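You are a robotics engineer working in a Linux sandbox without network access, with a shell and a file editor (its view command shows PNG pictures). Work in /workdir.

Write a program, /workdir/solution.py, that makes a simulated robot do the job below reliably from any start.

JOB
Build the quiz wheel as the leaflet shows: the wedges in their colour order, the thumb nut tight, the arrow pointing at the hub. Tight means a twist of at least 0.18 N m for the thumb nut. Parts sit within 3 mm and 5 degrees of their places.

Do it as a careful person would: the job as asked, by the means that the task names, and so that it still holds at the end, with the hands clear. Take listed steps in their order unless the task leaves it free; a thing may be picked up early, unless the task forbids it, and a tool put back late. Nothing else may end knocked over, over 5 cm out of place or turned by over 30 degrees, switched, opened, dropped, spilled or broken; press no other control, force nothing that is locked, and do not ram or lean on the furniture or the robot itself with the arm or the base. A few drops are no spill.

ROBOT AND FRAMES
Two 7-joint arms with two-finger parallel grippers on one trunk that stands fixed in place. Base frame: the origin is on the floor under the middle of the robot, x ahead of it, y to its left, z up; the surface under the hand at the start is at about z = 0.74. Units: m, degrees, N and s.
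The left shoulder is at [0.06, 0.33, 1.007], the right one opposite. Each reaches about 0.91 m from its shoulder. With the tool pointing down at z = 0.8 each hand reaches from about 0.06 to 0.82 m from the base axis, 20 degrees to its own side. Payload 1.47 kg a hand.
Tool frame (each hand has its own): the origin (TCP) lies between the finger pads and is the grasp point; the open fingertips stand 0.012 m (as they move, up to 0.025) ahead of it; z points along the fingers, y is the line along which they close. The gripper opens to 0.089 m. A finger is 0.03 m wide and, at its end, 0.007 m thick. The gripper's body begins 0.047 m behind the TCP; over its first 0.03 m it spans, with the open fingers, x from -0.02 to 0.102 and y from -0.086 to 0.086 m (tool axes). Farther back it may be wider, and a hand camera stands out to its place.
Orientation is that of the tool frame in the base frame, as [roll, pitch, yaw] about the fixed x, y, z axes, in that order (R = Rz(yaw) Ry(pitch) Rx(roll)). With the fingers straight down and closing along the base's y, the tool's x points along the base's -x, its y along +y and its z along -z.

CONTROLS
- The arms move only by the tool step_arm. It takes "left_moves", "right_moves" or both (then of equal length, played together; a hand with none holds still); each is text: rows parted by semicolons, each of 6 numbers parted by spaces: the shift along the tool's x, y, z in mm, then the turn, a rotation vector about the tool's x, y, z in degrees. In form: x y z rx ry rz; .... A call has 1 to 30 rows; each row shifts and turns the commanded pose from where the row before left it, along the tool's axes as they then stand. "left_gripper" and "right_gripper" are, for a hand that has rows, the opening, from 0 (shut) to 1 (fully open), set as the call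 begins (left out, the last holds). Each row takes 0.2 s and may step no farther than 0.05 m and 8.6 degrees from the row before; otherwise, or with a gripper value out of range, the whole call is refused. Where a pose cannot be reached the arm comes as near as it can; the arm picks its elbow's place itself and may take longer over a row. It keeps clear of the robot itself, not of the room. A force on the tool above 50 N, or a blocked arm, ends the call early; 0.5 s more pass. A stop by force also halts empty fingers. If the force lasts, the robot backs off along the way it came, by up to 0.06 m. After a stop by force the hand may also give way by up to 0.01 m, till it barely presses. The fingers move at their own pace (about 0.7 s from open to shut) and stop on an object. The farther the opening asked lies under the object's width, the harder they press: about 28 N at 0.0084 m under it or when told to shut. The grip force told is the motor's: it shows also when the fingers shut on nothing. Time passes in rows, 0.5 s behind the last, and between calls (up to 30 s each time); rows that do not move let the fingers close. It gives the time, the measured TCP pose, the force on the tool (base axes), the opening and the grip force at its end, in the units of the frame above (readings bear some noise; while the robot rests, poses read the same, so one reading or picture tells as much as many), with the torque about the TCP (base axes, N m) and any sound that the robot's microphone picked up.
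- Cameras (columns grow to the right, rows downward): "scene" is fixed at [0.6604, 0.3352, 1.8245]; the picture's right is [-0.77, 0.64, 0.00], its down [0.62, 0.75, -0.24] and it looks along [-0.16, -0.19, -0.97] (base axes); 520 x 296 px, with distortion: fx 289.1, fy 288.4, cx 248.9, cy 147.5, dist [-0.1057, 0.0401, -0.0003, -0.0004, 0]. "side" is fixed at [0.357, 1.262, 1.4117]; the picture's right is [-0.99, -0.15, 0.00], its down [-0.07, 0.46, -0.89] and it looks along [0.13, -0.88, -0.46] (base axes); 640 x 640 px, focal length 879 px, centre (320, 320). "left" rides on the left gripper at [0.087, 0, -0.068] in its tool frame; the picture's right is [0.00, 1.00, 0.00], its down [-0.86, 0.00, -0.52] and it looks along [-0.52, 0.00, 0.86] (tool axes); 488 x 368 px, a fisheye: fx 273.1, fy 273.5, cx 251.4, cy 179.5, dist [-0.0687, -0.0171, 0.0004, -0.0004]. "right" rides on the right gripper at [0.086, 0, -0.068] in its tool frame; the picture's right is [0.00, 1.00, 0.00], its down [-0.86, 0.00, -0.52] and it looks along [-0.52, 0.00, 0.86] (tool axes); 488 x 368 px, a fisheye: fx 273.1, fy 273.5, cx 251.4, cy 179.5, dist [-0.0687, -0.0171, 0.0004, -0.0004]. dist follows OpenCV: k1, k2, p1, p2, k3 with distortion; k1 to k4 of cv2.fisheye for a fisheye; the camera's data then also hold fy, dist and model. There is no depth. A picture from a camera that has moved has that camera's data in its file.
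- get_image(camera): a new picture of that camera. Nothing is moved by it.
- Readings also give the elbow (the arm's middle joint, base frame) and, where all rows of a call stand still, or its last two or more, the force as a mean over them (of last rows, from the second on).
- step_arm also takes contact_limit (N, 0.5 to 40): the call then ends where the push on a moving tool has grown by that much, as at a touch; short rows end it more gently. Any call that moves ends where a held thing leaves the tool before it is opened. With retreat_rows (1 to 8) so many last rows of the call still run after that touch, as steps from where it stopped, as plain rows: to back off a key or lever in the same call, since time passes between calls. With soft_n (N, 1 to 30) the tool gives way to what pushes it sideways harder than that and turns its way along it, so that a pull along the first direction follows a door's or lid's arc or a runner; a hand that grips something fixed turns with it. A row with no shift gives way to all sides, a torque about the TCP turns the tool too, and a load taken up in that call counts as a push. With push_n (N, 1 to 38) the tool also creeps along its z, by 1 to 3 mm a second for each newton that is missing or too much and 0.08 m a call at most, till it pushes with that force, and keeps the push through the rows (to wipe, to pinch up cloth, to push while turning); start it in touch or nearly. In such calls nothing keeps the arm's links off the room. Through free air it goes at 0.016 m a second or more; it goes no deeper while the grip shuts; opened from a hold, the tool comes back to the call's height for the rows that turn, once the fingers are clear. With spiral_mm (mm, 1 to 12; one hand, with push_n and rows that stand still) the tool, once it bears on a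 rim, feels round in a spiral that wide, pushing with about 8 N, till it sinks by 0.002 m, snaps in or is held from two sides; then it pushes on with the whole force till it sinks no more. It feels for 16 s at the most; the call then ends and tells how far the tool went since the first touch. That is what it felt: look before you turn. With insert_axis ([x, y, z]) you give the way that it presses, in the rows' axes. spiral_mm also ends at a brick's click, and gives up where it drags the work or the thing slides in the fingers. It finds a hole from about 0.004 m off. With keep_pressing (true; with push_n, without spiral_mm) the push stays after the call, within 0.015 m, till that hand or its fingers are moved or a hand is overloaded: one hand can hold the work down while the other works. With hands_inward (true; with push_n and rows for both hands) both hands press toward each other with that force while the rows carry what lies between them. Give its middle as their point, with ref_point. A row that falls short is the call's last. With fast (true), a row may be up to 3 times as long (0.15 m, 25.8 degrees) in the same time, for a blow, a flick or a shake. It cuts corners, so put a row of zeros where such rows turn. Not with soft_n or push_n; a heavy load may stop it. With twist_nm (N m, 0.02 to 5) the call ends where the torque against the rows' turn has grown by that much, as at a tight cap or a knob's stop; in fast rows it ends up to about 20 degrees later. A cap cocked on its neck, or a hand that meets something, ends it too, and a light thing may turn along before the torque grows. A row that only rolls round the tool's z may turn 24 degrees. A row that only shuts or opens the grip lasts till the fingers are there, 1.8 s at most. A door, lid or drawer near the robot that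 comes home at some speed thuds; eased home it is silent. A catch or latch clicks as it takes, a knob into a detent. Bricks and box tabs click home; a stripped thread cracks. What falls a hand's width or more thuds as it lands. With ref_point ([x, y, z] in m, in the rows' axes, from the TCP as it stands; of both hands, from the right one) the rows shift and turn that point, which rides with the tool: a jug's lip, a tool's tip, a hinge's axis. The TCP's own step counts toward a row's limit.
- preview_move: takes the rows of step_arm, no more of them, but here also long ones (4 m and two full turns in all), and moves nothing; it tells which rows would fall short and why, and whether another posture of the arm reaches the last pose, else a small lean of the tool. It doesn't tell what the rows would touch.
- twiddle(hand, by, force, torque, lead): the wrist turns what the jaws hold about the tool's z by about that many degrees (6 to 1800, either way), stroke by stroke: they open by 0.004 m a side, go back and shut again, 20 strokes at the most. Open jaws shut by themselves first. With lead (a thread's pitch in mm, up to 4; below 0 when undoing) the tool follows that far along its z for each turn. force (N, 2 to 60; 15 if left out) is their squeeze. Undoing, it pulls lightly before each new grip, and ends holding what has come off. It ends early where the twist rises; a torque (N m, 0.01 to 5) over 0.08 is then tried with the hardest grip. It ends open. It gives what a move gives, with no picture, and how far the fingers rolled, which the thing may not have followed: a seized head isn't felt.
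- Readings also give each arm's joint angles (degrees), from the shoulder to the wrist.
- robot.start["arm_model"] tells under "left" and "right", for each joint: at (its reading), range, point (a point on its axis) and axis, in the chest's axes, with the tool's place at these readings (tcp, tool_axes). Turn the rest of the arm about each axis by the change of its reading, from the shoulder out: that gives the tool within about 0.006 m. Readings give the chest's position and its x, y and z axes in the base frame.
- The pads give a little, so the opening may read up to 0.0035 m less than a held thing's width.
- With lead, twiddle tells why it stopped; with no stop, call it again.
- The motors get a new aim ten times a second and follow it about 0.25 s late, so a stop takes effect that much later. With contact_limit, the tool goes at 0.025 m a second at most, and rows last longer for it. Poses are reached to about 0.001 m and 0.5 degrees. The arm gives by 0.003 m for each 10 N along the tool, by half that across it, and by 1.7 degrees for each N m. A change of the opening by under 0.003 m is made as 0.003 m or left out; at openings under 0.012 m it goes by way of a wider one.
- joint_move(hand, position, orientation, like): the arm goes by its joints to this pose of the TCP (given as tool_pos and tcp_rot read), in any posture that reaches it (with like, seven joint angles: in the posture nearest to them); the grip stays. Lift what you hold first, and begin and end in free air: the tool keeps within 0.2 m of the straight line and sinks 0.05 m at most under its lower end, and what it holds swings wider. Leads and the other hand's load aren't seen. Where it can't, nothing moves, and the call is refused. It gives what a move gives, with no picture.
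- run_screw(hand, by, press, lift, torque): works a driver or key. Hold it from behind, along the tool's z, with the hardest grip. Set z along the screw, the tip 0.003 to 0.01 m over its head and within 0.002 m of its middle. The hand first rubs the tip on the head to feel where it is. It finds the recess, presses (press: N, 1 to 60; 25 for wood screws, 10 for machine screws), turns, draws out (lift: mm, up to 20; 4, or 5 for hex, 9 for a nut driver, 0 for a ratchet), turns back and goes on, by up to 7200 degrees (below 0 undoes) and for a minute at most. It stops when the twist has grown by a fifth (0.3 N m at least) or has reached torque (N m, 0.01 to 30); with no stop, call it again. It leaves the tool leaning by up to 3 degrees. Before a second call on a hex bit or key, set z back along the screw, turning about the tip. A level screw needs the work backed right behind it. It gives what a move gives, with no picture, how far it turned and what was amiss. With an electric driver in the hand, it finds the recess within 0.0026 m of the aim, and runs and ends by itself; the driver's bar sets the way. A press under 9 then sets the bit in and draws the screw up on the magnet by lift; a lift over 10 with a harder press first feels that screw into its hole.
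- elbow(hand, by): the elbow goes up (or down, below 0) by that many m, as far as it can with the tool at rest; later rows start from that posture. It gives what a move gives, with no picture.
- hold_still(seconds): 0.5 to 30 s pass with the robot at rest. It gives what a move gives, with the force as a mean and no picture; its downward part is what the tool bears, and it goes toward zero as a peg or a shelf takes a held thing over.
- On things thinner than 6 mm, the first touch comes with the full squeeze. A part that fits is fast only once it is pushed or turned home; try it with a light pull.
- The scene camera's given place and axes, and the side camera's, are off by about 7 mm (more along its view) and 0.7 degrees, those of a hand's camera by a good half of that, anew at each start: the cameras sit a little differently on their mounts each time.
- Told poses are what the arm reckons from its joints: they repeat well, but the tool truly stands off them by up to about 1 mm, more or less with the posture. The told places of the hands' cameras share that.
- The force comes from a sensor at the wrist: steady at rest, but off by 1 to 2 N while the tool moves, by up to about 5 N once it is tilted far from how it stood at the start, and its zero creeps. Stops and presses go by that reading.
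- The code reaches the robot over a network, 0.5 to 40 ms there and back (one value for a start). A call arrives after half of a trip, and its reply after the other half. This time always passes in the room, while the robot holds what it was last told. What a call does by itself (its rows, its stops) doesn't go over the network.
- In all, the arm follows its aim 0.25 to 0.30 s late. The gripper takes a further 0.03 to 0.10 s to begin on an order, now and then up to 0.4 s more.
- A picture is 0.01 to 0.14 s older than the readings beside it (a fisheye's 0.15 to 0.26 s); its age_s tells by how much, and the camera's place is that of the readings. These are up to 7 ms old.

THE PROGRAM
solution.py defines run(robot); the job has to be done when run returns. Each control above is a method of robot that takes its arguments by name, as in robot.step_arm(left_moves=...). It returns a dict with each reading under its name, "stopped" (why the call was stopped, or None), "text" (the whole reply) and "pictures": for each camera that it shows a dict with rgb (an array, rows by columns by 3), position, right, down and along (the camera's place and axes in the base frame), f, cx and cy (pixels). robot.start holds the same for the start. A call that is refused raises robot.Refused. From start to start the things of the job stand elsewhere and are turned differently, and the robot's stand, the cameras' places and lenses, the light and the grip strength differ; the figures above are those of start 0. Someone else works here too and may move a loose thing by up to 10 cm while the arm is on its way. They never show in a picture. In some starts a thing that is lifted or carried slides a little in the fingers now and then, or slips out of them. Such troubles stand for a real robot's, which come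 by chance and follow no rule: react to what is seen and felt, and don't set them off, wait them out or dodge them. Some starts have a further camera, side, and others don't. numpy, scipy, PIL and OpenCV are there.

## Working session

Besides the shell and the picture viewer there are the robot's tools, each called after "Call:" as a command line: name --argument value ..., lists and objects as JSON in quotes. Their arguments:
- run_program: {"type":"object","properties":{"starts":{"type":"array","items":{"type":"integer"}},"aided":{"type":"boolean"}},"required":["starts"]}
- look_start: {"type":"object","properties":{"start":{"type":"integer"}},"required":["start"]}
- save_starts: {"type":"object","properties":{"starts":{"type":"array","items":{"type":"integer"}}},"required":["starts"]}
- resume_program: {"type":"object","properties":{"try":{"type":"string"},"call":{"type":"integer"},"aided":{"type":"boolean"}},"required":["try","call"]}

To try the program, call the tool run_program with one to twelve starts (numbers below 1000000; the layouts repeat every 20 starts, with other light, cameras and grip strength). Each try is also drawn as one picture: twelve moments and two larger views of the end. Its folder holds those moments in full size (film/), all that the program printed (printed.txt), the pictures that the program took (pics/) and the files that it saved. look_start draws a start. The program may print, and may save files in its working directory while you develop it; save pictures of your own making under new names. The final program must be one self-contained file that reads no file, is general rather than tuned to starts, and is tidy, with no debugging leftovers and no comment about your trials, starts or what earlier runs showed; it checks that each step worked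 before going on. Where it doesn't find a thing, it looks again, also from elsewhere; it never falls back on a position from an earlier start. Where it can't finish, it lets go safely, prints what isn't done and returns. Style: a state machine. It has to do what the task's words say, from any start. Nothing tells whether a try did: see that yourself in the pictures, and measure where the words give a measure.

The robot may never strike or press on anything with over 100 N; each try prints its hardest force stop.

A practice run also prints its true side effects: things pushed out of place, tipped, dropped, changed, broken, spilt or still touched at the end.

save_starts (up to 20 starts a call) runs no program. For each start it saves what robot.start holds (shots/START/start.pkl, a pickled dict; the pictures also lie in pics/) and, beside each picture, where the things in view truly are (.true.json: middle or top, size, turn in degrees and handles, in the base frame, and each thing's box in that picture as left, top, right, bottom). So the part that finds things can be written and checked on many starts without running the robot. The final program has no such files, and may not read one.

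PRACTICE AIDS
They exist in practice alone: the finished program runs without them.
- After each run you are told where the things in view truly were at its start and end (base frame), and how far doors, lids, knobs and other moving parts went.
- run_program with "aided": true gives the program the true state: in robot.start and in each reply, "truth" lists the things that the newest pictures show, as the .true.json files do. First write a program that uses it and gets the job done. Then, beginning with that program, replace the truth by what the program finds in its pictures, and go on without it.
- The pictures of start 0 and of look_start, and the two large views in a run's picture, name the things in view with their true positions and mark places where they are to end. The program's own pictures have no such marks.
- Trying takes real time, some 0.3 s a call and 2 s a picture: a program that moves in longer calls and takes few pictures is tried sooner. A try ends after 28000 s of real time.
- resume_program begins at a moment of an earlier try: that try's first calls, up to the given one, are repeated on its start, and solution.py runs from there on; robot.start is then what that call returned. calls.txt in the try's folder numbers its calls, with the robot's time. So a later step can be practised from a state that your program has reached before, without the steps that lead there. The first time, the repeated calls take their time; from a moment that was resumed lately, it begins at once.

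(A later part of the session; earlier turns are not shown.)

```bash
cd /workdir; cat src/d_fit.py src/e_parts.py
```

```text
# ---------------------------------------------------------------- fitting shapes to pictures

# Hue, the hue's half width, and the saturations between which a colour fades in.
COLOURS = {"red": (358, 13, 0.35, 0.6), "yellow": (47, 8, 0.6, 0.8), "green": (130, 35, 0.25, 0.5),
           "blue": (224, 22, 0.3, 0.55), "wood": (36, 14, 0.1, 0.25)}


def ramp(value, low, high):
    return np.clip((value - low) / (high - low), 0, 1)


def colour_score(rgb, name):
    """From 0 to 1, how well each pixel shows the named colour."""
    hsv = cv2.cvtColor(cv2.GaussianBlur(rgb, (0, 0), 0.6), cv2.COLOR_RGB2HSV)
    hue, saturation, value = np.moveaxis(hsv, -1, 0)
    if name == "black":
        score = ramp(value, 85, 55) * ramp(saturation * value, 28, 16)
    elif name == "pale":
        score = ramp(value, 35, 60) * ramp(saturation, 0.28, 0.16)
    elif name == "steel":
        score = np.maximum(ramp(value, 140, 110), ramp(saturation, 0.28, 0.16))
    elif name == "orange":
        score = (ramp(saturation * (1 - hue / 60), 0.33, 0.42) * ramp(hue, 9, 14)
                 * ramp(value, 15, 35))
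    else:
        middle, spread, low, high = COLOURS[name]
        score = (ramp(np.abs(wrap(hue - middle)), spread + 3, spread - 3)
                 * ramp(saturation, low, high) * ramp(value, 15, 35))
    return score.astype(np.float32)


class Shape:
    """A part as prisms. Its colour helps to tell its edges from others: by "outline" only
    those against the background count, by "top" those of its top faces, by "all" both."""

    def __init__(self, prisms, colour, edges, caps=()):
        self.prisms, self.colour, self.edges, self.caps = prisms, colour, edges, caps
        self.solids = [prism for prism in prisms if not prism.hole] + list(caps)
        self.cloud = np.vstack([part for solid in self.solids
                                for part in (solid.corners, solid.points[~solid.upright])])

    @property
    def members(self):
        return [(self, Pose())]

    def using(self, edges):
        return Shape(self.prisms, self.colour, edges, self.caps)

    def entry(self, pose, eye, points):
        back = pose.inverse()
        return np.min([solid.entry(back(eye), back(points)) for solid in self.solids], 0)

    def corners(self, pose):
        return pose(np.vstack([solid.corners for solid in self.solids]))

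    def contour(self, pose, view, others=()):
        """Visible edge points in the shape's own frame, with their pixels and outward normals."""
        eye = pose.inverse()(view.pose.p)
        found = []
        for prism in self.prisms:
            ahead = (prism.normals @ eye - prism.offsets)[prism.faces]
            facing = ahead > 0
            outline = facing.sum(1) == 1
            sight = np.linalg.norm(prism.points - eye, axis=1)
            side_pixels = view.focal[0] * prism.height * ahead[:, 0] / sight ** 2
            rim = prism.on_top & facing[:, 1]
            if prism.hole:
                keep = rim
            elif self.edges == "outline":
                keep = outline
            else:
                keep = rim & ((side_pixels < 0.4) | (side_pixels > 4))
                if self.edges == "all":
                    keep |= outline & ~rim & (side_pixels > 0.4) | outline & prism.upright
            points, tangents = prism.points[keep], prism.tangents[keep]
            across = unit(np.cross(tangents, points - eye))
            side = np.where(outline[:, None], prism.bulge, prism.normals[prism.faces[:, 0]])
            if prism.hole:
                side = -prism.normals[prism.faces[:, 0]]
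            across *= np.where((across * side[keep]).sum(1) < 0, -1, 1)[:, None]
            free = np.ones(len(points), bool)
            for solid in self.solids:
                if solid is not prism and not prism.hole:
                    limit = np.inf if self.edges == "outline" else 0.995
                    for shift in (-0.0012, 0.0012):
                        free &= solid.entry(eye, points + shift * across) >= limit
            found.append(np.c_[points, tangents, across][free])
        found = np.vstack(found)
        world = pose(found[:, :3])
        if len(found):
            free = view.sees(world)
            for shape, where in others:
                free &= shape.entry(where, view.pose.p, world) > 0.995
            found, world = found[free], world[free]
        pixels = view.project(world)
        tangent = view.project(world + 1e-4 * found[:, 3:6] @ pose.R.T) - pixels
        across = view.project(world + 1e-4 * found[:, 6:9] @ pose.R.T) - pixels
        normals = unit(tangent[:, ::-1] * [1, -1])
        normals *= np.sign((normals * across).sum(1))[:, None]
        return found[:, :3], pixels, normals


class Group:
    """Shapes at fixed places in one frame, to be fitted as a whole."""

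    def __init__(self, members):
        self.members = members


def find_edges(view, shape, pixels, normals, reach):
    """Offset of the likeliest edge along each normal, in pixels, and how clear it is."""
    steps = np.arange(-reach - 3, reach + 3.1, 0.5)
    lines = pixels[:, None] + steps[None, :, None] * normals[:, None]
    aside = normals[:, None, ::-1] * [1, -1]
    profile = sum(view.sample("rgb", lines + k * aside) for k in (-1, 0, 1)) / 3
    slope = ndimage.gaussian_filter1d(profile, 1.4, axis=1, order=1) * 2
    level = ndimage.gaussian_filter1d(profile.max(2), 3, axis=1)
    strength = np.linalg.norm(slope, axis=2) * np.sqrt(120 / (level + 20))
    colour = view.sample(shape.colour, lines)
    inside, outside = colour[:, 2:-10], colour[:, 10:-2]
    if shape.edges == "outline":
        gate = np.maximum(inside, colour[:, :-12]) * (1 - np.minimum(outside, colour[:, 12:]))
    else:
        gate = np.maximum(inside, 0.6 * (shape.edges == "all")) * (1 - 0.5 * outside)
    middle, before, after = strength[:, 6:-6], strength[:, 5:-7], strength[:, 7:-5]
    clearness = (middle >= before) * (middle > after) * gate * np.sqrt(middle)
    best = np.argmax(clearness * np.exp(-0.5 * (steps[6:-6] / reach) ** 2), 1)
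    pick = np.arange(len(pixels)), best
    bend = np.minimum(before[pick] - 2 * middle[pick] + after[pick], -1e-6)
    offset = steps[6:-6][best] + np.clip(0.25 * (before[pick] - after[pick]) / bend, -0.25, 0.25)
    return offset, ramp(clearness[pick], 0.7, 2.0)


class Fit:
    """A fitted pose, and the share of the shape's visible edges that the pictures bear out."""

    def __init__(self, pose, support, count):
        self.pose, self.support, self.count = pose, support, count


def match_edges(shape, pose, views, reach, others):
    matches, members = [], shape.members
    for view, (member, place) in itertools.product(views, members):
        around = [(other, pose @ where) for other, where in members if where is not place]
        points, pixels, normals = member.contour(pose @ place, view, around + list(others))
        if len(points):
            offset, weight = find_edges(view, member, pixels, normals, reach)
            matches.append((view, place(points), pixels + offset[:, None] * normals, normals, weight))
    return matches


def solve(residuals, weights, start, prior, spread, scale):
    """Robust Gauss-Newton steps on residuals(x), with x drawn toward prior by spread."""
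    x = np.array(start, float)
    base = residuals(x)
    jacobian = np.stack([(residuals(x + 1e-6 * e) - base) / 1e-6 for e in np.eye(len(x))], 1)
    stiffness = 1 / np.asarray(spread, float) ** 2
    step = np.zeros(len(x))
    for _ in range(5):
        w = weights / (1 + ((base + jacobian @ step) / scale) ** 2) ** 2 / max(scale, 1) ** 2
        step = -np.linalg.solve(jacobian.T @ (w[:, None] * jacobian) + np.diag(stiffness),
                                jacobian.T @ (w * base) + stiffness * (x - prior))
    return x + step


def fit_shape(shape, guess, views, spread, reaches=(8, 5, 3, 2, 2), others=(), axes=np.eye(3)):
    """Move a shape from guess till its edges meet those in the views. spread holds how far
    it may be off: metres along the three axes, then degrees about them."""
    spread = np.r_[spread[:3], np.radians(spread[3:]), 0.15]
    x = np.zeros(7)

    def placed(v):
        return guess.nudged(np.r_[axes @ v[:3], axes @ v[3:6]])

    for reach in reaches:
        matches = match_edges(shape, placed(x), views, reach, others)
        if not matches:
            return Fit(guess, 0.0, 0)

        def residuals(v):
            pose = placed(v)
            return np.concatenate([((view.project(pose(points)) - seen) * normals).sum(1) + v[6]
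                                   for view, points, seen, normals, _ in matches])

        weights = np.concatenate([match[4] for match in matches])
        x = solve(residuals, weights, x, np.zeros(7), spread, reach / 2)
    near = weights * ramp(np.abs(residuals(x)), 1.4, 0.7)
    return Fit(placed(x), near.mean(), len(near))


def calibrate(camera, views, shape, guess):
    """Find the camera's mount error together with the pose of a level shape that stands
    still in all the views. Gives that pose and its support."""
    spread = np.r_[[0.004] * 3, [0.008] * 3, 0.02, 0.02, 0.01, 0.2, 0.2]
    x = np.r_[camera.error, np.zeros(5)]

    def placed(v):
        return guess.nudged(np.r_[v[6:9], 0, 0, v[9]])

    def residuals(v):
        mount, pose = Pose().nudged(v[:6]), placed(v)
        return np.concatenate([
            ((view.project(pose(points), view.told @ mount) - seen) * normals).sum(1) + v[10]
            for view, points, seen, normals, _ in matches])

    for reach in (14, 10, 7, 5, 3, 2, 2):
        matches = match_edges(shape, placed(x), views, reach, ())
        weights = np.concatenate([match[4] for match in matches])
        x = solve(residuals, weights, x, np.zeros(len(x)), spread, reach / 2)
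        camera.error = x[:6]
    return placed(x), (weights * ramp(np.abs(residuals(x)), 1.4, 0.7)).mean()


# ---------------------------------------------------------------- the parts

def ring(radius, bore, height, colour, edges):
    """A ring whose origin is the middle of its underside."""
    return Shape([Prism(circle(radius, 40), 0, height), Prism(circle(bore, 20), 0, height, hole=True)],
                 colour, edges)


def wedge_outline():
    inner, outer, gap, half = 0.021, 0.095, 0.00038, np.radians(22.5)
    arc = np.linspace(-1, 1, 9) * (half - np.arcsin(gap / outer))
    y = inner * np.tan(half) - gap / np.cos(half)
    outline = np.vstack([[inner, -y], outer * np.c_[np.cos(arc), np.sin(arc)], [inner, y]])
    return outline - [KNOB_RADIUS, 0]


WEDGE_ORDER = ("green", "red", "yellow", "blue") * 2    # anticlockwise, from the arrow's left

BASE_HEIGHT = 0.022
SHOULDER_HEIGHT, STUD_HEIGHT = 0.0425, 0.0615           # of the axle, above the base
SOCKET_DISTANCE, SOCKET_DEPTH = 0.122, 0.018
BOARD_HEIGHT = 0.012
COLLAR_HEIGHT, DISC_HEIGHT, NUT_HEIGHT = 0.012, 0.009, 0.016
DISH_FLOOR, DISH_RIM, HUB_HEIGHT = 0.005, 0.012, 0.030
KNOB_RADIUS = 0.0495                                    # from the axle to a seated wedge's knob
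WEDGE_HEIGHT, KNOB_HEIGHT = 0.010, 0.026
HEAD_BOTTOM, ARROW_HEIGHT = 0.062, 0.074

# The base's origin is at the axle's foot, with x toward the socket.
BASE_OUTLINE = rectangle(-0.115, 0.145, -0.085, 0.085)
BASE = Shape([Prism(BASE_OUTLINE, -BASE_HEIGHT, 0, step=0.004),
              Prism(rectangle(-0.006, 0.006, -0.006, 0.006) + [SOCKET_DISTANCE, 0], -0.01, 0,
                    hole=True)],
             "wood", "top", caps=[Prism(circle(0.007, 12), 0, STUD_HEIGHT)])
# The parts board's origin is the middle of its top; its pegs and holder stand along -x.
BOARD_OUTLINE = rectangle(-0.150, 0.150, -0.152, 0.152)
BOARD = Shape([Prism(BOARD_OUTLINE, -BOARD_HEIGHT, 0, step=0.006)], "wood", "top")
PEGS = Shape([Prism(circle(0.003, 8) + [-0.118, y], 0, 0.006) for y in (0.110, 0.040, -0.030)],
             "wood", "top")
HOLDER_PLACE = Pose([-0.118, -0.115, 0.024])
HOLDER = Shape([Prism(rectangle(-0.014, 0.014, -0.014, 0.014), -0.024, 0),
                Prism(rectangle(-0.0063, 0.0063, -0.0063, 0.0063), -0.02, 0, hole=True)], "wood", "top")
# The leaflet's origin is the middle of its lower edge, with x up its face.
LEAFLET = Shape([Prism(rectangle(0, 0.32, -0.3, 0.3), -0.1, 0, step=0.02)], None, None)
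COLLAR = ring(0.015, 0.0072, COLLAR_HEIGHT, "pale", "top")
DISC = ring(0.0229, 0.0046, DISC_HEIGHT, "steel", "top")
NUT = Shape([Prism(circle(0.0157, 40), 0.004, NUT_HEIGHT),
             Prism(circle(0.004, 16), 0, NUT_HEIGHT, hole=True)], "orange", "all")
DISH = Shape([Prism(circle(0.0998, 120), 0, DISH_RIM, step=0.005)], "black", "outline",
             caps=[Prism(circle(0.020, 20), 0, HUB_HEIGHT)])
# A wedge's origin is under its knob, with x toward its rim.
WEDGES = {colour: Shape([Prism(wedge_outline(), 0, WEDGE_HEIGHT, step=0.0025)], colour, "outline",
                        caps=[Prism(circle(0.0068, 12), WEDGE_HEIGHT, KNOB_HEIGHT)])
          for colour in WEDGE_ORDER}
# The arrow's origin is the foot of its post, with x toward its point.
HEAD_OUTLINE = np.array([[-8, -14], [6, -14], [42, 0], [6, 14], [-8, 14]]) / 1000
ARROW = Shape([Prism(rectangle(-0.006, 0.006, -0.006, 0.006), 0, HEAD_BOTTOM),
               Prism(HEAD_OUTLINE, HEAD_BOTTOM, ARROW_HEIGHT)], "orange", "outline")


def wedge(number):
    return WEDGES[WEDGE_ORDER[number]]
```

```bash
cd /workdir; cat src/f_find.py src/g_plan.py src/h_bench.py
```

```text
# ---------------------------------------------------------------- finding the parts

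NEAREST = 0.17      # nothing of the job lies nearer to the robot than this x


def balance_colours(view):
    """Set the camera's colour gains so that the table reads grey."""
    brightest, darkest = view.raw.max(2), view.raw.min(2)
    pale = view.raw[(brightest > 70) & (brightest < 250) & (darkest > 0.75 * brightest)]
    if len(pale) > 1000:
        view.camera.gain = 1 / np.median(pale / pale.mean(1, keepdims=True), 0)
        view.maps.clear()


def level(shift, height, yaw):
    """The spread for fitting something that lies level."""
    return [shift, shift, height, 0.01, 0.01, yaw]


def loose(shift, degrees):
    """The spread for fitting something that may lean."""
    return [shift] * 3 + [degrees] * 3


def best_apart(fits, apart, count):
    """The likely fits that rest on so many edge points, best first, one to a place."""
    kept = []
    for fit in sorted(fits, key=lambda fit: -fit.support):
        if (fit.support > 0.5 and fit.count > count
                and all(flat_distance(fit.pose.p, other.pose.p) > apart for other in kept)):
            kept.append(fit)
    return kept


def match_outline(view, colour, outline, height, yaws, least, hidden=0.0):
    """Level poses at which an outline has the colour just inside it and none just outside,
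    leaving out what lies within the hidden radius."""
    cell = (view.pose.p[2] - height) / 90
    steps = np.arange(-120, 120) * cell
    points = view.on_plane(view.centre, height) + steps[None, :, None] * X + steps[:, None, None] * Y
    coarse = points[::4, ::4]
    seen = view.sees(coarse.reshape(-1, 3)).reshape(coarse.shape[:2])
    chart = (view.sample(colour, view.project(points)) - 0.5) * np.kron(seen, np.ones((4, 4)))
    size = np.linalg.norm(outline, axis=1).max()
    half, scores = int(size / cell) + 5, []
    shown = np.hypot(*np.mgrid[-half:half + 1, -half:half + 1]) * cell >= hidden
    for yaw in yaws:
        mask = np.zeros((2 * half + 1,) * 2, np.uint8)
        corners = outline @ turn(Z, yaw)[:2, :2].T / cell + half
        cv2.fillPoly(mask, [np.round(corners * 16).astype(np.int32)], 1, shift=4)
        inside = shown & (mask > 0) & (ndimage.distance_transform_edt(mask) < 3.5)
        outside = shown & (mask == 0) & (ndimage.distance_transform_edt(1 - mask) < 3.5)
        stencil = inside / inside.sum() - outside / outside.sum()
        scores.append(cv2.filter2D(chart, -1, stencil, borderType=cv2.BORDER_CONSTANT))
    best, score, found = np.argmax(scores, 0), np.max(scores, 0), []
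    while len(found) < 5 and score.max() > least:
        peak = np.unravel_index(np.argmax(score), score.shape)
        found.append(Pose(points[peak], turn(Z, yaws[best[peak]])))
        score[flat_distance(points, points[peak]) < 0.5 * size] = -1
    return found


def hole_contrast(view, spot, radius):
    """How much a spot on a level wooden face differs from the wood around it."""
    spots = spot + np.c_[np.vstack([[0, 0], circle(radius, 8)]), np.zeros(9)]
    colours = view.sample("rgb", view.project(spots))
    around = np.median(colours[1:], 0)
    return view.sees(spots[:1])[0] * np.abs(colours[0] / (around + 1) - 1).max()


def find_base(view, table, shape):
    """The base's pose, with the socket telling its ends apart; None if it is not in view.
    The shape is that of the base alone, or of the base with the dish that covers it."""
    middle, covered = BASE_OUTLINE.mean(0), len(shape.members) > 1
    fits = []
    for guess in match_outline(view, "wood", BASE_OUTLINE - middle, table + BASE_HEIGHT,
                               range(-90, 90, 4), 0.45 - 0.1 * covered, 0.118 * covered):
        for half_turn in (0, 180):
            pose = guess @ Pose(R=turn(Z, half_turn)) @ Pose(-np.r_[middle, 0])
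            fit = fit_shape(shape, pose, [view], level(0.01, 0.01, 5))
            socket = hole_contrast(view, fit.pose(SOCKET_DISTANCE * X), 0.014)
            if socket > 0.3 and fit.support > 0.7:
                fits.append(fit)
    return next((fit.pose for fit in best_apart(fits, 0.1, 110)), None)


def find_board(views, table):
    """The parts board's pose, with the arrow's holder telling its corners apart; or None."""
    best, best_score = None, 0.5
    for guess in match_outline(views[0], "wood", BOARD_OUTLINE, table + BOARD_HEIGHT,
                               range(-45, 45, 3), 0.3):
        for quarter in range(0, 360, 90):
            fit = fit_shape(BOARD, guess @ Pose(R=turn(Z, quarter)), views, level(0.01, 0.001, 4))
            holder = fit_shape(HOLDER, fit.pose @ HOLDER_PLACE, views, level(0.002, 0.001, 2), (3, 2))
            hole = np.mean([hole_contrast(view, holder.pose.p, 0.011) for view in views])
            if fit.support > 0.5 and holder.support + hole > best_score:
                best, best_score = fit.pose, holder.support + hole
    return best


def find_dish(views, table):
    fits = [fit_shape(DISH, guess.shifted(-DISH_RIM * Z), views, [0.01, 0.01, 0.015, 4, 4, 0.01])
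            for height in (0.02, 0.05)
            for guess in match_outline(views[0], "black", circle(0.1), table + height, [0], 0.5)]
    return best_apart(fits, 0.05, 100)


def find_wedges(views, table, colour):
    fits = []
    for height in (0.013, 0.05):
        for guess in match_outline(views[0], colour, wedge_outline(), table + height,
                                   range(0, 360, 10), 0.45):
            fits.append(fit_shape(WEDGES[colour], guess.shifted(-0.007 * Z), views,
                                  loose(0.01, 10), (10, 7, 5, 3, 2, 2)))
    return best_apart(fits, 0.035, 90)


def blobs(view, mask, table, least, most):
    """The pixels of each patch in the mask that would cover between least and most m^2."""
    count, labels, stats, centres = cv2.connectedComponentsWithStats(mask.astype(np.uint8))
    pixel_size = np.linalg.norm(view.on_plane(centres[1:], table + 0.02) - view.pose.p,
                                axis=1) / view.focal[0]
    areas = stats[1:, cv2.CC_STAT_AREA] * pixel_size ** 2
    return [np.argwhere(labels == 1 + index)[:, ::-1]
            for index in np.flatnonzero((areas > least) & (areas < most))]


def pair_blobs(views, found, table, miss):
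    """Blobs of two views whose middles lie on rays that meet just above the table."""
    eyes = np.array([view.pose.p for view in views])
    rays = [[view.rays(blob.mean(0)) for blob in some] for view, some in zip(views, found)]
    for (first, a), (second, b) in itertools.product(*map(zip, found, rays)):
        lengths = np.linalg.lstsq(np.c_[a, -b], eyes[1] - eyes[0], rcond=None)[0]
        ends = eyes + lengths[:, None] * [a, b]
        if np.linalg.norm(ends[0] - ends[1]) < miss and -0.01 < ends[0, 2] - table < 0.1 and ends[0, 0] > NEAREST:
            yield ends.mean(0), (first, second)


def find_bores(view, table, shape):
    """Dark spots of about the size of a ring's bore, with the ring's colour around them."""
    radius = shape.prisms[1].offsets[0]
    rgb = cv2.GaussianBlur(view.map("rgb"), (0, 0), 0.7)
    light = rgb.min(2) if shape.colour == "pale" else rgb.max(2)
    size = int(1.2 * radius * view.focal[0] / (view.pose.p[2] - table - 0.04)) + 2
    face = cv2.morphologyEx(light, cv2.MORPH_CLOSE,
                            cv2.getStructuringElement(cv2.MORPH_ELLIPSE, (2 * size + 1,) * 2))
    found = []
    for share in (0.66, 0.5, 0.8):
        for blob in blobs(view, (light < share * face) & (face > 45), table, 0.5 * radius ** 2, 5.7 * radius ** 2):
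            spread = np.linalg.cholesky(np.cov(blob.T, bias=True) + 0.3 * np.eye(2))
            around = blob.mean(0) + circle(2.8, 16) @ spread.T
            if (view.sample(shape.colour, around).mean() > 0.6 and np.linalg.cond(spread) < 3.5
                    and all(np.linalg.norm(blob.mean(0) - other.mean(0)) > 2 for other in found)):
                found.append(blob)
    return found


def find_rings(views, table, shape):
    """Rings, level or leaning, found by their bores."""
    leans = [turn(along(360 * k / count), lean)
             for lean, count in ((0, 1), (25, 6), (48, 10)) for k in range(count)]
    fits = []

    def faces_cameras(pose):
        return all(angle_between(pose.R[:, 2], view.pose.p - pose.p) < 72 for view in views)

    for top, _ in pair_blobs(views, [find_bores(view, table, shape) for view in views], table, 0.003):
        guesses = [Pose(top - axes[:, 2] * shape.prisms[1].height, axes) for axes in leans]
        for guess in filter(faces_cameras, guesses):
            fits.append(fit_shape(shape, guess, views, loose(0.004, 15), (5, 3, 2, 2)))
            if fits[-1].support > 0.93:
                break
    return best_apart([fit for fit in fits if faces_cameras(fit.pose)], 0.015, 50)


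def find_arrow(views, table, others=()):
    """The arrow in any attitude, found by comparing its silhouette with the orange patches."""
    found = []
    for view in views:
        mask = view.map("orange") > 0.5
        for shape, pose in others:
            if shape.colour == "orange":
                hull = cv2.convexHull(view.project(shape.corners(pose)).astype(np.int32))
                mask &= cv2.fillConvexPoly(np.zeros(mask.shape, np.uint8), hull, 1) == 0
        found.append(blobs(view, mask, table, 0.0005, 0.004))
    grid = np.mgrid[-0.006:0.042:0.006, -0.012:0.013:0.006, 0.003:0.074:0.008].reshape(3, -1).T
    body = grid[np.max([solid.depth(grid) for solid in ARROW.solids], 0) > -0.0005]
    middle = body.mean(0)
    attitudes = Rotation.random(2500, random_state=0).as_matrix()
    guesses = [pose @ Pose(-0.022 * Z, turn(Z, yaw))
               for shape, pose in others if shape is HOLDER for yaw in range(0, 360, 90)]
    for centre, patches in pair_blobs(views, found, table, 0.015):
        cost = np.zeros(len(attitudes))
        for view, patch in zip(views, patches):
            shadow = view.project(centre + (body - middle) @ attitudes.transpose(0, 2, 1))
            shadow += patch.mean(0) - shadow.mean(1, keepdims=True)
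            cost += cKDTree(patch).query(shadow)[0].mean(1)
            for pixel in patch[::len(patch) // 30 + 1]:
                cost += np.linalg.norm(shadow - pixel, axis=2).min(1) / 30
        guesses += [Pose(centre - axes @ middle, axes) for axes in attitudes[np.argsort(cost)[:10]]]
    fits = [fit_shape(ARROW, guess, views, loose(0.03, 25), (12, 9, 6, 4, 3, 2, 2), others)
            for guess in guesses]
    return best_apart(fits, 0.1, 80)


# ---------------------------------------------------------------- choosing a grip

@functools.lru_cache(maxsize=None)
def hand_shape(width, opening):
    """The room that a hand sweeps as its fingers close from opening to width."""
    inner, outer, tip = width / 2, opening / 2, finger_tip(width)
    fingers = [(0.012, 0.007, 0.0, 0.003), (0.015, 0.008, 0.003, 0.019), (0.017, 0.016, 0.019, 0.048)]
    prisms = [Prism(rectangle(-x, x, *sorted((side * inner, side * (outer + thick)))),
                    tip - back, tip - front, step=0.005)
              for x, thick, front, back in fingers for side in (-1, 1)]
    body = [(rectangle(-0.020, 0.020, -outer - 0.04, outer + 0.04), -0.077, tip - 0.048),
            (rectangle(0.020, 0.108, -0.025, 0.025), -0.16, -0.047),
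            (rectangle(-0.048, 0.048, -0.06, 0.06), -0.25, -0.077)]
    return Shape(prisms + [Prism(*block, step=0.015) for block in body], None, None)


def clearance(shape, pose, other, other_pose):
    """Roughly the least distance between two shapes; negative where they overlap."""
    least = 0.03
    for a, b, relation in ((shape, other, other_pose.inverse() @ pose),
                           (other, shape, pose.inverse() @ other_pose)):
        points = relation(a.cloud)
        for solid in b.solids:
            low, high = solid.corners.min(0) - 0.03, solid.corners.max(0) + 0.03
            near = points[((points > low) & (points < high)).all(1)]
            if len(near):
                least = min(least, -solid.depth(near).max())
    return least


def crowding(hand, tool, obstacles, margin=0.0):
    """A cost for how near the hand comes to the obstacles; inf if it would touch one."""
    cost = 0.0
    for shape, pose in obstacles:
        gap = clearance(hand, tool, shape, pose) - margin
        if gap < 0.0004:
            return np.inf
        cost += 1.5 * ramp(gap, 0.005, 0.0) ** 2
    return cost


def strain(arm, tool):
    """A cost for leaning the hand, and for turning it near the last joint's limit."""
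    return (angle_between(tool.R[:, 2], -Z) / 30) ** 2 + (arm.roll(tool) / 130) ** 4


def cheapest(options, further_cost, patience=30):
    """The best of (cost, option) pairs and its cost, after adding a cost that is slow to find.
    The search ends after so many options that are possible at all."""
    best, least = None, np.inf
    for cost, option in sorted(options, key=lambda pair: pair[0]):
        if cost >= least or patience == 0:
            break
        total = cost + further_cost(option)
        patience -= total < np.inf
        if total < least:
            best, least = option, total
    return best, least


class Grip:
    """A way to take a part: the fingertips' pose in the part's frame, and the widths. The
    hand may sink on from there till the fingertips rest on the part, and the closing pads
    may twist the part about its z. in_hand is its pose in the tool frame after that."""

    def __init__(self, tips, width, slack, cost, kind="round", sink=0.0, twist=0):
        self.tool = tips @ Pose(-finger_tip(width) * Z)
        self.in_hand = (self.tool @ Pose(sink * Z)).inverse() @ Pose(R=turn(Z, twist))
        self.width, self.opening, self.kind, self.sink = width, width + 2 * slack, kind, sink
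        self.cost = cost + (0.007 - slack) * 200

    @property
    def hand(self):
        return hand_shape(self.width, self.opening)


def round_grips(width, heights, lean=0):
    """Grips across something round, with the fingertips near the first height if they can."""
    grips = []
    for yaw, pitch, height, slack in itertools.product(
            range(0, 360, 15), range(-lean, lean + 1, 12), heights, (0.007, 0.0035)):
        aside = 0.005 * np.sign(pitch) * along(yaw)
        lift = 0.008 * np.sin(np.radians(abs(pitch)))
        grips.append(Grip(Pose(aside + (height + lift) * Z, hand_axes(yaw, pitch)), width, slack,
                          (pitch / 18) ** 2 + 0.5 * (pitch != 0) + 600 * abs(height - heights[0])))
    return grips


def knob_grips():
    """Grips on a wedge's knob, best with the camera over the wedge."""
    return [Grip(Pose((WEDGE_HEIGHT + 0.0025) * Z, hand_axes(yaw)), 0.013, slack, (yaw / 75) ** 4,
                 sink=0.0025)
            for yaw in range(-120, 121, 10) for slack in (0.007, 0.0035)]


def head_grips():
    """Grips on the two parallel flanks of the arrow's head."""
    middle = np.array([-0.001, 0, HEAD_BOTTOM + 0.006])
    return [Grip(Pose(middle, hand_axes(yaw, pitch)) @ Pose(0.012 * Z), 0.028, slack,
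                 (pitch / 40) ** 2, "head")
            for yaw in (0, 180) for pitch in range(-40, 41, 10) for slack in (0.007, 0.0035)]


def post_grips():
    """Grips across the arrow's post, which leave the head free for the other hand."""
    grips = []
    for side, roll, pitch, flip, height, depth, slack in itertools.product(
            range(0, 360, 90), (-20, -10, 0, 10, 20), (-15, 0, 15, 30), (0, 180),
            (0.012, 0.021, 0.030), (0.006, 0.003), (0.007, 0.0035)):
        axes = turn(Z, side + roll) @ turn(Y, 90 - pitch) @ turn(Z, flip)
        cost = (roll / 16) ** 2 + (pitch / 40) ** 2 + abs(height - 0.021) * 40 + (0.006 - depth) * 300
        grips.append(Grip(Pose(height * Z, axes) @ Pose(depth * Z), 0.012, slack, cost, "post", twist=roll))
    return grips


def point_grips():
    """Grips on both faces of the arrow's point, good only for moving it out of a tight spot."""
    return [Grip(Pose([x, 0, HEAD_BOTTOM + 0.006], turn(Z, side) @ turn(X, 90) @ turn(Z, flip))
                 @ Pose(depth * Z), 0.012, slack, 6 - depth * 200 + abs(x - 0.021) * 100, "point")
            for side, flip, x, depth, slack in itertools.product(
                range(0, 360, 15), (0, 180), (0.016, 0.021, 0.026), (0.006, 0.002), (0.007, 0.0035))]


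# ---------------------------------------------------------------- what is on the table

class Part:
    """A kind of part: its shape, its finder, the support that a close look has to give it,
    and the ways to grip it."""

    def __init__(self, name, shape, find, sure, grips):
        self.name, self.shape, self.find, self.sure, self.grips = name, shape, find, sure, grips
        self.is_wedge = shape in WEDGES.values()


class Held:
    """The part in a hand, with its pose in the tool frame and the pose it was taken from.
    The camera misjudges its distance a little: it appears shifted by mirage."""

    def __init__(self, part, grip, origin):
        self.part, self.grip, self.pose, self.origin = part, grip, grip.in_hand, origin
        self.mirage = np.zeros(3)


class Bench:
    """What is known about the table. Each arm keeps its own pose of the base, as the two
    reckon their places a little differently; assembled parts are kept relative to it."""

    SLAB = Shape([Prism(rectangle(-1, 1, -1, 1), -0.3, 0, step=9)], None, None)

    def __init__(self):
        self.table, self.middle, self.board = 0.74, None, None
        self.bases = {}     # arm: the base's pose
        self.loose = {}     # part: the poses in which such parts lie about
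        self.built = {}     # part: its place on the base
        self.wheel = {}     # number in the colour order: that wedge's place on the base

    def move_base(self, arm, pose):
        move = pose @ self.bases[arm].inverse()
        self.bases = {each: (move @ base).levelled() for each, base in self.bases.items()}

    def assembly(self, arm):
        placed = ([(part.shape, place) for part, place in self.built.items()]
                  + [(wedge(number), place) for number, place in self.wheel.items()])
        return [(shape, self.bases[arm] @ place) for shape, place in placed]

    def landmark(self):
        """The base, with the dish if that is on it."""
        dish = [(DISH.using("top"), place) for part, place in self.built.items() if part.shape is DISH]
        return Group([(BASE.using("all"), Pose())] + dish)

    def slot(self, number):
        """The place for a wedge: the free arc is shared among those that are still to come."""
        angle = 45 * (number + 1)
        if self.wheel:
            back = next(k for k in range(1, 9) if (number - k) % 8 in self.wheel)
            ahead = next(k for k in range(1, 9) if (number + k) % 8 in self.wheel)
            first, last = (heading(self.wheel[k % 8](0.02 * X)) for k in (number - back, number + ahead))
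            angle = first + back * (45 + wrap(last - first - 45 * (back + ahead)) / (back + ahead))
        return Pose(R=turn(Z, angle)) @ Pose([KNOB_RADIUS, 0, COLLAR_HEIGHT + DISH_FLOOR])

    def holder(self):
        return [(HOLDER, self.board @ HOLDER_PLACE)] if self.board else []

    def lying(self, skip=None):
        return [(part.shape, pose) for part, poses in self.loose.items()
                for pose in poses if pose is not skip]

    def fixtures(self):
        """The table, and the leaflet that leans back just behind the middle of the work."""
        return [(self.SLAB, Pose(self.table * Z)), (LEAFLET, Pose(self.middle + 0.17 * X, turn(Y, -59)))]

    def obstacles(self, arm, skip=None):
        things = self.fixtures() + [(BASE, self.bases[arm])]
        if self.board:
            things += [(BOARD, self.board), (PEGS, self.board)] + self.holder()
        return things + self.assembly(arm) + self.lying(skip)

    def is_built(self, arm, part, pose):
        return any(shape is part.shape and np.linalg.norm(where.p - pose.p) < 0.012
                   for shape, where in self.assembly(arm))


def catalogue(bench):
    """The parts by name."""
    def rings(shape):
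        return lambda views: find_rings(views, bench.table, shape)

    def wedges(colour):
        return lambda views: find_wedges(views, bench.table, colour)

    def arrow(views):
        return find_arrow(views, bench.table,
                          bench.holder() + [thing for thing in bench.lying() if thing[0] is NUT])

    def dish(views):
        return find_dish(views, bench.table)

    parts = [Part("collar", COLLAR, rings(COLLAR), 0.65, round_grips(0.030, (0.002, 0.005), 48)),
             Part("dish", DISH, dish, 0.7, round_grips(0.040, (0.012,))),
             Part("disc", DISC, rings(DISC), 0.55, round_grips(0.046, (0.0016, 0.004), 36)),
             Part("nut", NUT, rings(NUT), 0.75, round_grips(0.0315, (0.005, 0.008))),
             Part("arrow", ARROW, arrow, 0.8, head_grips() + post_grips() + point_grips())]
    parts += [Part(f"{colour} wedge", WEDGES[colour], wedges(colour), 0.8, knob_grips())
              for colour in WEDGES]
    return {part.name: part for part in parts}
```

```bash
cd /workdir; cat src/i_skills.py
```

```text
# ---------------------------------------------------------------- looking

NEAR, FAR = 0.19, 0.36      # camera distances for a close look and for an overview
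HEADROOM = 0.10             # above the table, a hand and its load are clear of everything


class Observer:
    """Moves the hands about over the table and keeps the picture of it up to date."""

    def __init__(self, robot):
        self.rig = Rig(robot)
        self.left, self.right = Arm(self.rig, "left"), Arm(self.rig, "right")
        self.bench = Bench()
        self.parts = catalogue(self.bench)
        self.held = {self.left: None, self.right: None}
        self.search_rolls = itertools.cycle((0, 45, -45))

    def other(self, arm):
        return self.right if arm is self.left else self.left

    def check_hold(self, arm):
        held = self.held[arm]
        if held and arm.width < held.grip.width - 0.006:
            self.held[arm] = None
            raise Setback(f"the {held.part.name} slipped out of the fingers")

    def raised(self, arm, pose):
        """The pose lifted, if need be, till hand and load are clear of all on the table."""
        points, held = hand_shape(0.012, 0.06).corners(Pose()), self.held[arm]
        if held:
            points = np.vstack([points, held.part.shape.corners(held.pose)])
        return pose.shifted(Z * max(0, self.bench.table + HEADROOM - pose(points)[:, 2].min()))

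    def travel(self, arm, goal, opening=None):
        """Rise, go across and come down gently to goal; an opening is set once the hand is up."""
        clear, over = self.raised(arm, arm.aim), self.raised(arm, goal)
        try:
            if clear.p[2] > arm.aim.p[2] + 0.002:
                arm.go(clear)
                self.check_hold(arm)
            arm.go(over, opening=opening)
            if over.p[2] > goal.p[2] and arm.feel(goal, force=6, step=0.005):
                raise Setback(f"something is in the {arm.hand} hand's way")
        finally:
            self.check_hold(arm)

    @staticmethod
    def rest_pose(arm):
        place = np.array([0.35, 0.44 * arm.side, 1.0])
        return Pose(place, hand_axes(arm.bearing(place)))

    def rest(self, arm):
        if arm.aim.gap(self.rest_pose(arm))[0] > 0.02:
            self.travel(arm, self.rest_pose(arm))
        if abs(arm.read("joint angles")[2]) > 45:
            arm.swing_to(self.rest_pose(arm))

    def arm_for(self, point):
        """The arm on that side of the table, with the other one out of its way."""
        arm = self.left if point[1] > 0 else self.right
        self.rest(self.other(arm))
        return arm

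    def arm_at_base(self):
        return self.arm_for(self.bench.bases[self.right].p)

    def look_from(self, arm, spot, distance, roll=0.0, lean=20.0):
        self.travel(arm, arm.vantage(spot, distance, roll, lean),
                    None if self.held[arm] else FULL_OPENING)
        return arm.look()

    def look_twice(self, arm, spot, distance, roll=0.0):
        """Two views of a spot, from places side by side."""
        aside = along(arm.bearing(spot) + roll + 90) * (0.03 + 0.1 * distance)
        return [self.look_from(arm, spot + side * aside, distance, roll) for side in (-1, 1)]

    def search_base(self, arm):
        """A view that shows the base, and the base's pose."""
        spots = [(0.48, 0.0), (0.40, 0.15), (0.40, -0.15), (0.60, 0.15), (0.60, -0.15)]
        for x, y in [base.p[:2] for base in self.bench.bases.values()][:1] + spots:
            view = self.look_from(arm, np.array([x, y, self.bench.table]), FAR)
            balance_colours(view)
            base = find_base(view, self.bench.table, self.bench.landmark())
            if base:
                return view, base
        raise Setback("the base is nowhere in view")

    def learn_base(self, arm):
        """Find the base, and learn the camera's mount from several views of it."""
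        view, base = self.search_base(arm)
        middle = base(np.r_[BASE_OUTLINE.mean(0), 0])
        views = [view] + [self.look_from(arm, middle, 0.26, roll * arm.side, lean)
                          for roll, lean in ((-110, -5), (0, 0), (60, 40), (110, 0))]
        base, support = calibrate(arm.camera, views, BASE, base)
        if support < 0.9 or any(flat_distance(base.p, other.p) > 0.005 or base.gap(other)[1] > 1.5
                                for other in self.bench.bases.values()):
            raise Setback("the views of the base do not agree")
        self.bench.bases[arm], self.bench.table = base, base.p[2] - BASE_HEIGHT

    def load_of(self, arm):
        held = self.held[arm]
        return [(held.part.shape, arm.tool @ held.pose)] if held else []

    def follow_base(self, arm, view):
        """Bring the base's pose up to date from a view that shows enough of it."""
        on_it = [thing for thing in self.bench.assembly(arm) if thing[0] is not DISH]
        fit = fit_shape(self.bench.landmark(), self.bench.bases[arm], [view], level(0.003, 0.0001, 2),
                        (5, 3, 2, 2), on_it + self.load_of(arm))
        if fit.count > 25:
            if fit.support < 0.6:
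                raise Setback("the base is not where it was")
            self.bench.move_base(arm, fit.pose)

    def follow_wheel(self, arm, view):
        """See from above how the dish has spun, and where in it each wedge now lies. A wedge
        that is not in its place any more counts as loose again."""
        bench, base = self.bench, self.bench.bases[arm]
        patch = np.array([[x, y, WEDGE_HEIGHT] for x in (0.015, 0.038) for y in (-0.02, -0.01, 0.01, 0.02)])

        def agreement(spun):
            scores = [view.sample(wedge(number).colour, view.project((base @ spun @ place)(patch)))
                      for number, place in bench.wheel.items()]
            return np.sum(scores) / len(patch) - abs(spun.yaw) / 200

        spun = max((Pose(R=turn(Z, yaw)) for yaw in range(-180, 180, 3)), key=agreement)
        bench.wheel = {number: spun @ place for number, place in bench.wheel.items()}
        for number, place in list(bench.wheel.items()):
            del bench.wheel[number]
            fit = fit_shape(wedge(number).using("top"), base @ place, [view], level(0.004, 0.0001, 6),
                            (12, 8, 5, 3, 2, 2), bench.assembly(arm))
            place = (base.inverse() @ fit.pose).levelled()
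            if fit.support > 0.6 and flat_distance(place(-KNOB_RADIUS * X), np.zeros(3)) < 0.005:
                bench.wheel[number] = place
            else:
                bench.loose[self.parts[f"{WEDGE_ORDER[number]} wedge"]].insert(0, fit.pose)

    def look_at_base(self, arm):
        """A view from above, by which the base is brought up to date even if it was moved."""
        view = self.look_from(arm, self.bench.bases[arm].p, 0.24)
        try:
            self.follow_base(arm, view)
        except Setback:
            self.bench.move_base(arm, self.search_base(arm)[1])
            view = self.look_from(arm, self.bench.bases[arm].p, 0.24)
            self.follow_base(arm, view)
        self.follow_wheel(arm, view)
        return view

    def note_parts(self, arm, views, parts):
        """Enter where two views show these parts, and strike them where they no longer do."""
        for part in parts:
            found = [fit.pose for fit in part.find(views)
                     if not self.bench.is_built(arm, part, fit.pose)]
            unseen = [pose for pose in self.bench.loose.get(part, [])
                      if not all(view.sees(pose.p[None], 40)[0] for view in views)
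                      and all(flat_distance(pose.p, new.p) > 0.03 for new in found)]
            self.bench.loose[part] = found + unseen

    def overlook(self, spot, parts, roll=0.0):
        arm = self.arm_for(spot)
        views = self.look_twice(arm, spot, FAR, roll * arm.side)
        if arm is self.right:
            self.bench.board = find_board(views, self.bench.table) or self.bench.board
        self.note_parts(arm, views, parts)

    def search_spots(self, side):
        """Places to look over, beginning beside the base on the given side."""
        offsets = [(-0.06, 0.29), (-0.10, 0.12), (-0.12, 0.44), (0.08, 0.42), (0.08, 0.1), (-0.06, -0.2)]
        return [self.bench.middle + [dx, side * dy, 0] for dx, dy in offsets]

    def review(self, views, found):
        """Correct or strike what was noted around a part that close views have just shown."""
        for part, poses in self.bench.loose.items():
            for pose in [pose for pose in poses if flat_distance(pose.p, found.p) < 0.12]:
                fit = fit_shape(part.shape, pose, views, loose(0.01, 10), (12, 8, 5, 3, 2, 2))
                if fit.count > 40:
                    pose.p, pose.R = fit.pose.p, fit.pose.R
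                if (fit.count > 40 and fit.support < part.sure - 0.1
                        or flat_distance(pose.p, found.p) < 0.02):
                    poses.remove(pose)

    def look_closely(self, part, hint):
        """The arm for a part near the hint, and the part's pose; None if it is not there.
        The hand looks again till the whole part shows clearly."""
        misses = 0
        for roll in (0, 60, 0, -60):
            spot = part.shape.corners(hint).mean(0)
            spot[2] = np.clip(spot[2], self.bench.table + 0.015, self.bench.table + 0.06)
            arm = self.arm_for(spot)
            views = self.look_twice(arm, spot, NEAR + 0.07 * (part.shape is DISH), roll * arm.side)
            fits = [fit for fit in part.find(views) if not self.bench.is_built(arm, part, fit.pose)]
            misses += not fits
            if misses == 2:
                break
            if fits:
                fit = min(fits, key=lambda fit: flat_distance(fit.pose.p, hint.p) - 0.2 * fit.support)
                corners, hint = part.shape.corners(fit.pose), fit.pose
                if (fit.support > part.sure and flat_distance(corners.mean(0), spot) < 0.04
                        and all(view.sees(corners).mean() > 0.85 for view in views)):
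                    self.review(views, fit.pose)
                    self.bench.loose[part].insert(0, fit.pose)
                    return arm, fit.pose
        return None

    def locate(self, part):
        """Look closely where the part was seen; failing that, search the table for it."""
        roll = next(self.search_rolls)
        for spot in [None] + self.search_spots(1 if part.is_wedge else -1):
            if spot is not None:
                self.overlook(spot, [part], roll)
            while self.bench.loose.get(part):
                found = self.look_closely(part, self.bench.loose[part].pop(0))
                if found:
                    return found
        raise Setback(f"the {part.name} is nowhere in view")


# ---------------------------------------------------------------- taking and putting

class Worker(Observer):
    """Takes parts, passes them from hand to hand and puts them in place."""

    def placing(self, arm, grip, in_hand, places):
        """The easiest of the part's possible places, given relative to the base, and its cost."""
        base, back = self.bench.bases[arm], in_hand.inverse()

        def further(place):
            tool = base @ place @ back
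            reach = all(arm.posture(pose) is not None for pose in (tool, tool.shifted(0.06 * Z)))
            return crowding(grip.hand, tool, self.bench.fixtures()) if reach else np.inf

        return cheapest([(strain(arm, base @ place @ back), place) for place in places], further, 1)

    def passing(self, giver, grip, in_hand, seconds):
        """Where to hold a part up, and which of the (cost, grip) pairs the other hand then
        uses. The hands meet in a V."""
        taker, giving = self.other(giver), in_hand.inverse()
        spot = np.array([0.42, 0.1 * giver.side, self.bench.table + 0.18])
        options = []
        for cost, second in seconds:
            cost += crowding(second.hand, second.tool, [(grip.hand, giving)], margin=0.004)
            across, up = unit(np.array([[1, -1], [-1, -1]]) @ [giving.R[:, 2], second.tool.R[:, 2]])
            for yaw, tilt in itertools.product(range(-45, 46, 15), range(-30, 31, 10)):
                axes = turn(Z, 90 * taker.side + yaw) @ turn(Y, tilt) @ [across, np.cross(up, across), up]
                pose = Pose(spot - axes @ second.tool.p, axes)
                options.append((cost + (yaw / 45) ** 2 + strain(giver, pose @ giving)
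                                + strain(taker, pose @ second.tool), (pose, second)))

        def further(option):
            ends = ((giver, option[0] @ giving), (taker, option[0] @ option[1].tool))
            cost = 0.0
            for (arm, tool), back in itertools.product(ends, (0, 0.08)):
                joints = arm.posture(tool @ Pose(-back * Z))
                if joints is None:
                    return np.inf
                cost += ramp(joints[5], 35, 15)
            return cost

        return cheapest(options, further, 8)

    def plan_grip(self, arm, part, pose, sequel):
        """The best grip on a part; sequel(grip) is the cost of what follows with that grip."""
        obstacles = self.bench.obstacles(arm, skip=pose)

        def further(grip):
            tool = pose @ grip.tool
            cost = crowding(grip.hand, tool, obstacles)
            apart = hand_shape(grip.width + 0.003, grip.opening)
            if (cost == np.inf or clearance(apart, tool, part.shape, pose) < -0.001
                    or any(arm.posture(tool.shifted(rise * Z)) is None for rise in (0, 0.08))):
                return np.inf
            return cost + sequel(grip)

        grip, _ = cheapest([(grip.cost + strain(arm, pose @ grip.tool), grip) for grip in part.grips
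                            if (pose.R @ grip.tool.R)[2, 2] < -0.5], further)
        if grip is None:
            raise Setback(f"there is no way to grip the {part.name} as it lies")
        return grip

    def take(self, arm, part, pose, grip, others):
        """Grip a part, after a last look at it from just behind the grip."""
        self.travel(arm, pose @ grip.tool @ Pose(-0.035 * Z), grip.opening)
        fit = fit_shape(part.shape, pose, [arm.look()], [0.002, 0.002, 0.0005, 1, 1, 3], (5, 3, 2, 2),
                        others)
        if fit.count > 25 and fit.support < 0.45:
            raise Setback(f"the {part.name} is not where it was")
        tool = fit.pose @ grip.tool
        touched = arm.feel(tool @ Pose(2 * grip.sink * Z), step=0.003)
        short = -(tool.inverse() @ arm.tool).p[2]
        if touched and short > 0.003:
            raise Setback(f"something is in the fingers' way at the {part.name}")
        arm.set_opening(0)
        if not -0.0045 < arm.width - grip.width < 0.003:
            arm.set_opening(grip.opening)
            raise Setback(f"the fingers missed the {part.name}")
        self.held[arm] = held = Held(part, grip, pose)
        off = (arm.tool.inverse() @ tool).p
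        held.pose = held.pose.shifted(off * [1, 0, not grip.sink])
        pads = finger_tip(grip.width) * Z
        gripped, ray = held.pose.inverse()(pads), unit(pads - CAMERA_PLACE)
        self.measure_held(arm, arm.look())
        held.mirage = ray * np.clip((held.pose(gripped) - pads)[2] / ray[2], -0.003, 0.003)
        held.pose = held.pose.shifted(-held.mirage)

    def fetch(self, part, sequel):
        """The arm that holds the part, after finding and taking it if none does."""
        for arm, held in self.held.items():
            if held and held.part is part:
                self.rest(self.other(arm))
                return arm
        arm, pose = self.locate(part)
        grip = self.plan_grip(arm, part, pose, functools.partial(sequel, arm))
        self.take(arm, part, pose, grip, self.bench.holder())
        self.bench.loose[part].remove(pose)
        return arm

    def fetch_for(self, part, places):
        return self.fetch(part, lambda arm, grip: self.placing(arm, grip, grip.in_hand, places)[1])

    def pass_over(self, giver, seconds):
        """Hand the held part to the other hand, which takes it by one of the given grips."""
        taker, held = self.other(giver), self.held[giver]
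        plan, _ = self.passing(giver, held.grip, held.pose, seconds)
        if plan is None:
            raise Setback(f"the {held.part.name} cannot be passed as it is held")
        pose, grip = plan
        self.travel(giver, pose @ held.pose.inverse())
        self.measure_held(giver, giver.look())
        pose = giver.tool @ held.pose
        self.travel(taker, pose @ grip.tool @ Pose(-0.08 * Z), grip.opening)
        hand = [(hand_shape(held.grip.width, held.grip.width), giver.tool)]
        pose = fit_shape(held.part.shape, pose, [taker.look()], [0.003] * 3 + [1] * 3, others=hand).pose
        self.take(taker, held.part, pose, grip, hand)
        self.let_go(giver, 0.08)
        self.rest(giver)
        return taker

    def measure_held(self, arm, view):
        """See how the part really sits in the fingers; it may have slid or swung in them."""
        self.check_hold(arm)
        held, tool = self.held[arm], view.tool
        shape, seen = held.part.shape.using("all"), held.pose.shifted(held.mirage)
        spread = [0.001, 0.0005, 0.0003 if held.grip.sink else 0.001, 1, 2, 3]
        best = fit_shape(shape, tool @ seen, [view], spread, (4, 3, 2, 2), axes=tool.R)
        if best.count < 45:
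            return
        if best.support < 0.8:
            pads = Pose(0.015 * Z)
            fits = [fit_shape(shape, tool @ pads @ Pose([dx, 0, dz], turn(Y, swing)) @ pads.inverse() @ seen,
                              [view], [0.003, 0.0005, 0.003, 1, 8, 8], axes=tool.R)
                    for dx, dz, swing in itertools.product((-0.004, 0, 0.004), (0, 0.005), (-10, 0, 10))]
            moved = max(fits, key=lambda fit: fit.support * (fit.count > 45))
            best = moved if moved.support > max(0.75, best.support + 0.12) else best
        if best.support > 0.5:
            held.pose = (tool.inverse() @ best.pose).shifted(-held.mirage)

    def tool_for(self, arm, place, rise=0.0):
        """The tool pose that holds the part so far above a place on the base."""
        return (self.bench.bases[arm] @ place).shifted(rise * Z) @ self.held[arm].pose.inverse()

    def held_place(self, arm):
        return self.bench.bases[arm].inverse() @ arm.tool @ self.held[arm].pose

    def hover(self, arm, place, rise):
        """Carry the part over its place, and look at both."""
        self.travel(arm, self.tool_for(arm, place, rise))
        view = arm.look()
        self.measure_held(arm, view)
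        self.follow_base(arm, view)
        return view

    def aim_at(self, arm, places, height):
        """Bring the held part to just above that height, over the easiest of its places."""
        held = self.held[arm]
        place, _ = self.placing(arm, held.grip, held.pose, places)
        if place is None:
            raise Setback(f"the place for the {held.part.name} is out of reach")
        self.hover(arm, place, height - place.p[2] + 0.015)
        arm.settle(self.tool_for(arm, place, height - place.p[2] + 0.004))
        return place

    def press_down(self, arm, force, **options):
        arm.step([STILL] * (2 + force // 5), push_n=force, insert_axis=(arm.aim.R.T @ -Z).tolist(), **options)
        arm.resync()
        self.check_hold(arm)

    def insert(self, arm, places, top, rim):
        """Lower the held part from above top to its place. If it is caught at the height of
        a rim, feel round for the hole."""
        place = self.aim_at(arm, places, top)
        for _ in range(3):
            arm.feel(arm.aim.shifted((place.p[2] - 0.003 - self.held_place(arm).p[2]) * Z), force=5)
            self.check_hold(arm)
            if self.held_place(arm).p[2] < rim - 0.006:
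                return place
            self.press_down(arm, 10, spiral_mm=5)
        raise Setback(f"the {self.held[arm].part.name} does not go into its place")

    def let_go(self, arm, back=0.02):
        arm.set_opening(self.held[arm].grip.opening)
        self.held[arm] = None
        arm.go(arm.aim @ Pose(-back * Z))

    def feel_top(self, arm, top, opening, force):
        """Press with the fingertips where a part's top should be; gives how much higher it is."""
        base = self.bench.bases[arm]
        tips = base(top)
        lean = 15 * (flat_distance(tips, arm.shoulder) > 0.68)
        tool = Pose(tips, hand_axes(arm.bearing(tips), lean)) @ Pose(-finger_tip(opening) * Z)
        self.travel(arm, tool.shifted(0.035 * Z), opening)
        arm.feel(tool.shifted(-0.006 * Z), step=0.003)
        if arm.tool.p[2] > tool.p[2] - 0.004:
            self.press_down(arm, force)
        return arm.tool.p[2] - tool.p[2]

    def set_down(self, arm):
        """Lay the held part down gently where it was taken from. The arrow goes to the middle
        of the emptied board on this arm's side, with its foot away from the arm."""
        held = self.held[arm]
        pose = held.origin
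        if held.part.shape is ARROW:
            spot = self.search_spots(arm.side)[0] + (BOARD_HEIGHT + 0.01) * Z
            poses = [Pose(spot, hand_axes(yaw) @ held.pose.R) for yaw in range(0, 360, 20)]
            pose = min(poses, key=lambda pose: 3 * strain(arm, pose @ held.pose.inverse())
                       + pose.R[:, 2] @ along(arm.bearing(spot)))
        tool = pose @ held.pose.inverse()
        self.travel(arm, tool.shifted(0.025 * Z))
        arm.feel(tool.shifted(-0.03 * Z), step=0.003)
        self.bench.loose[held.part].insert(0, arm.tool @ held.pose)
        self.let_go(arm)
```

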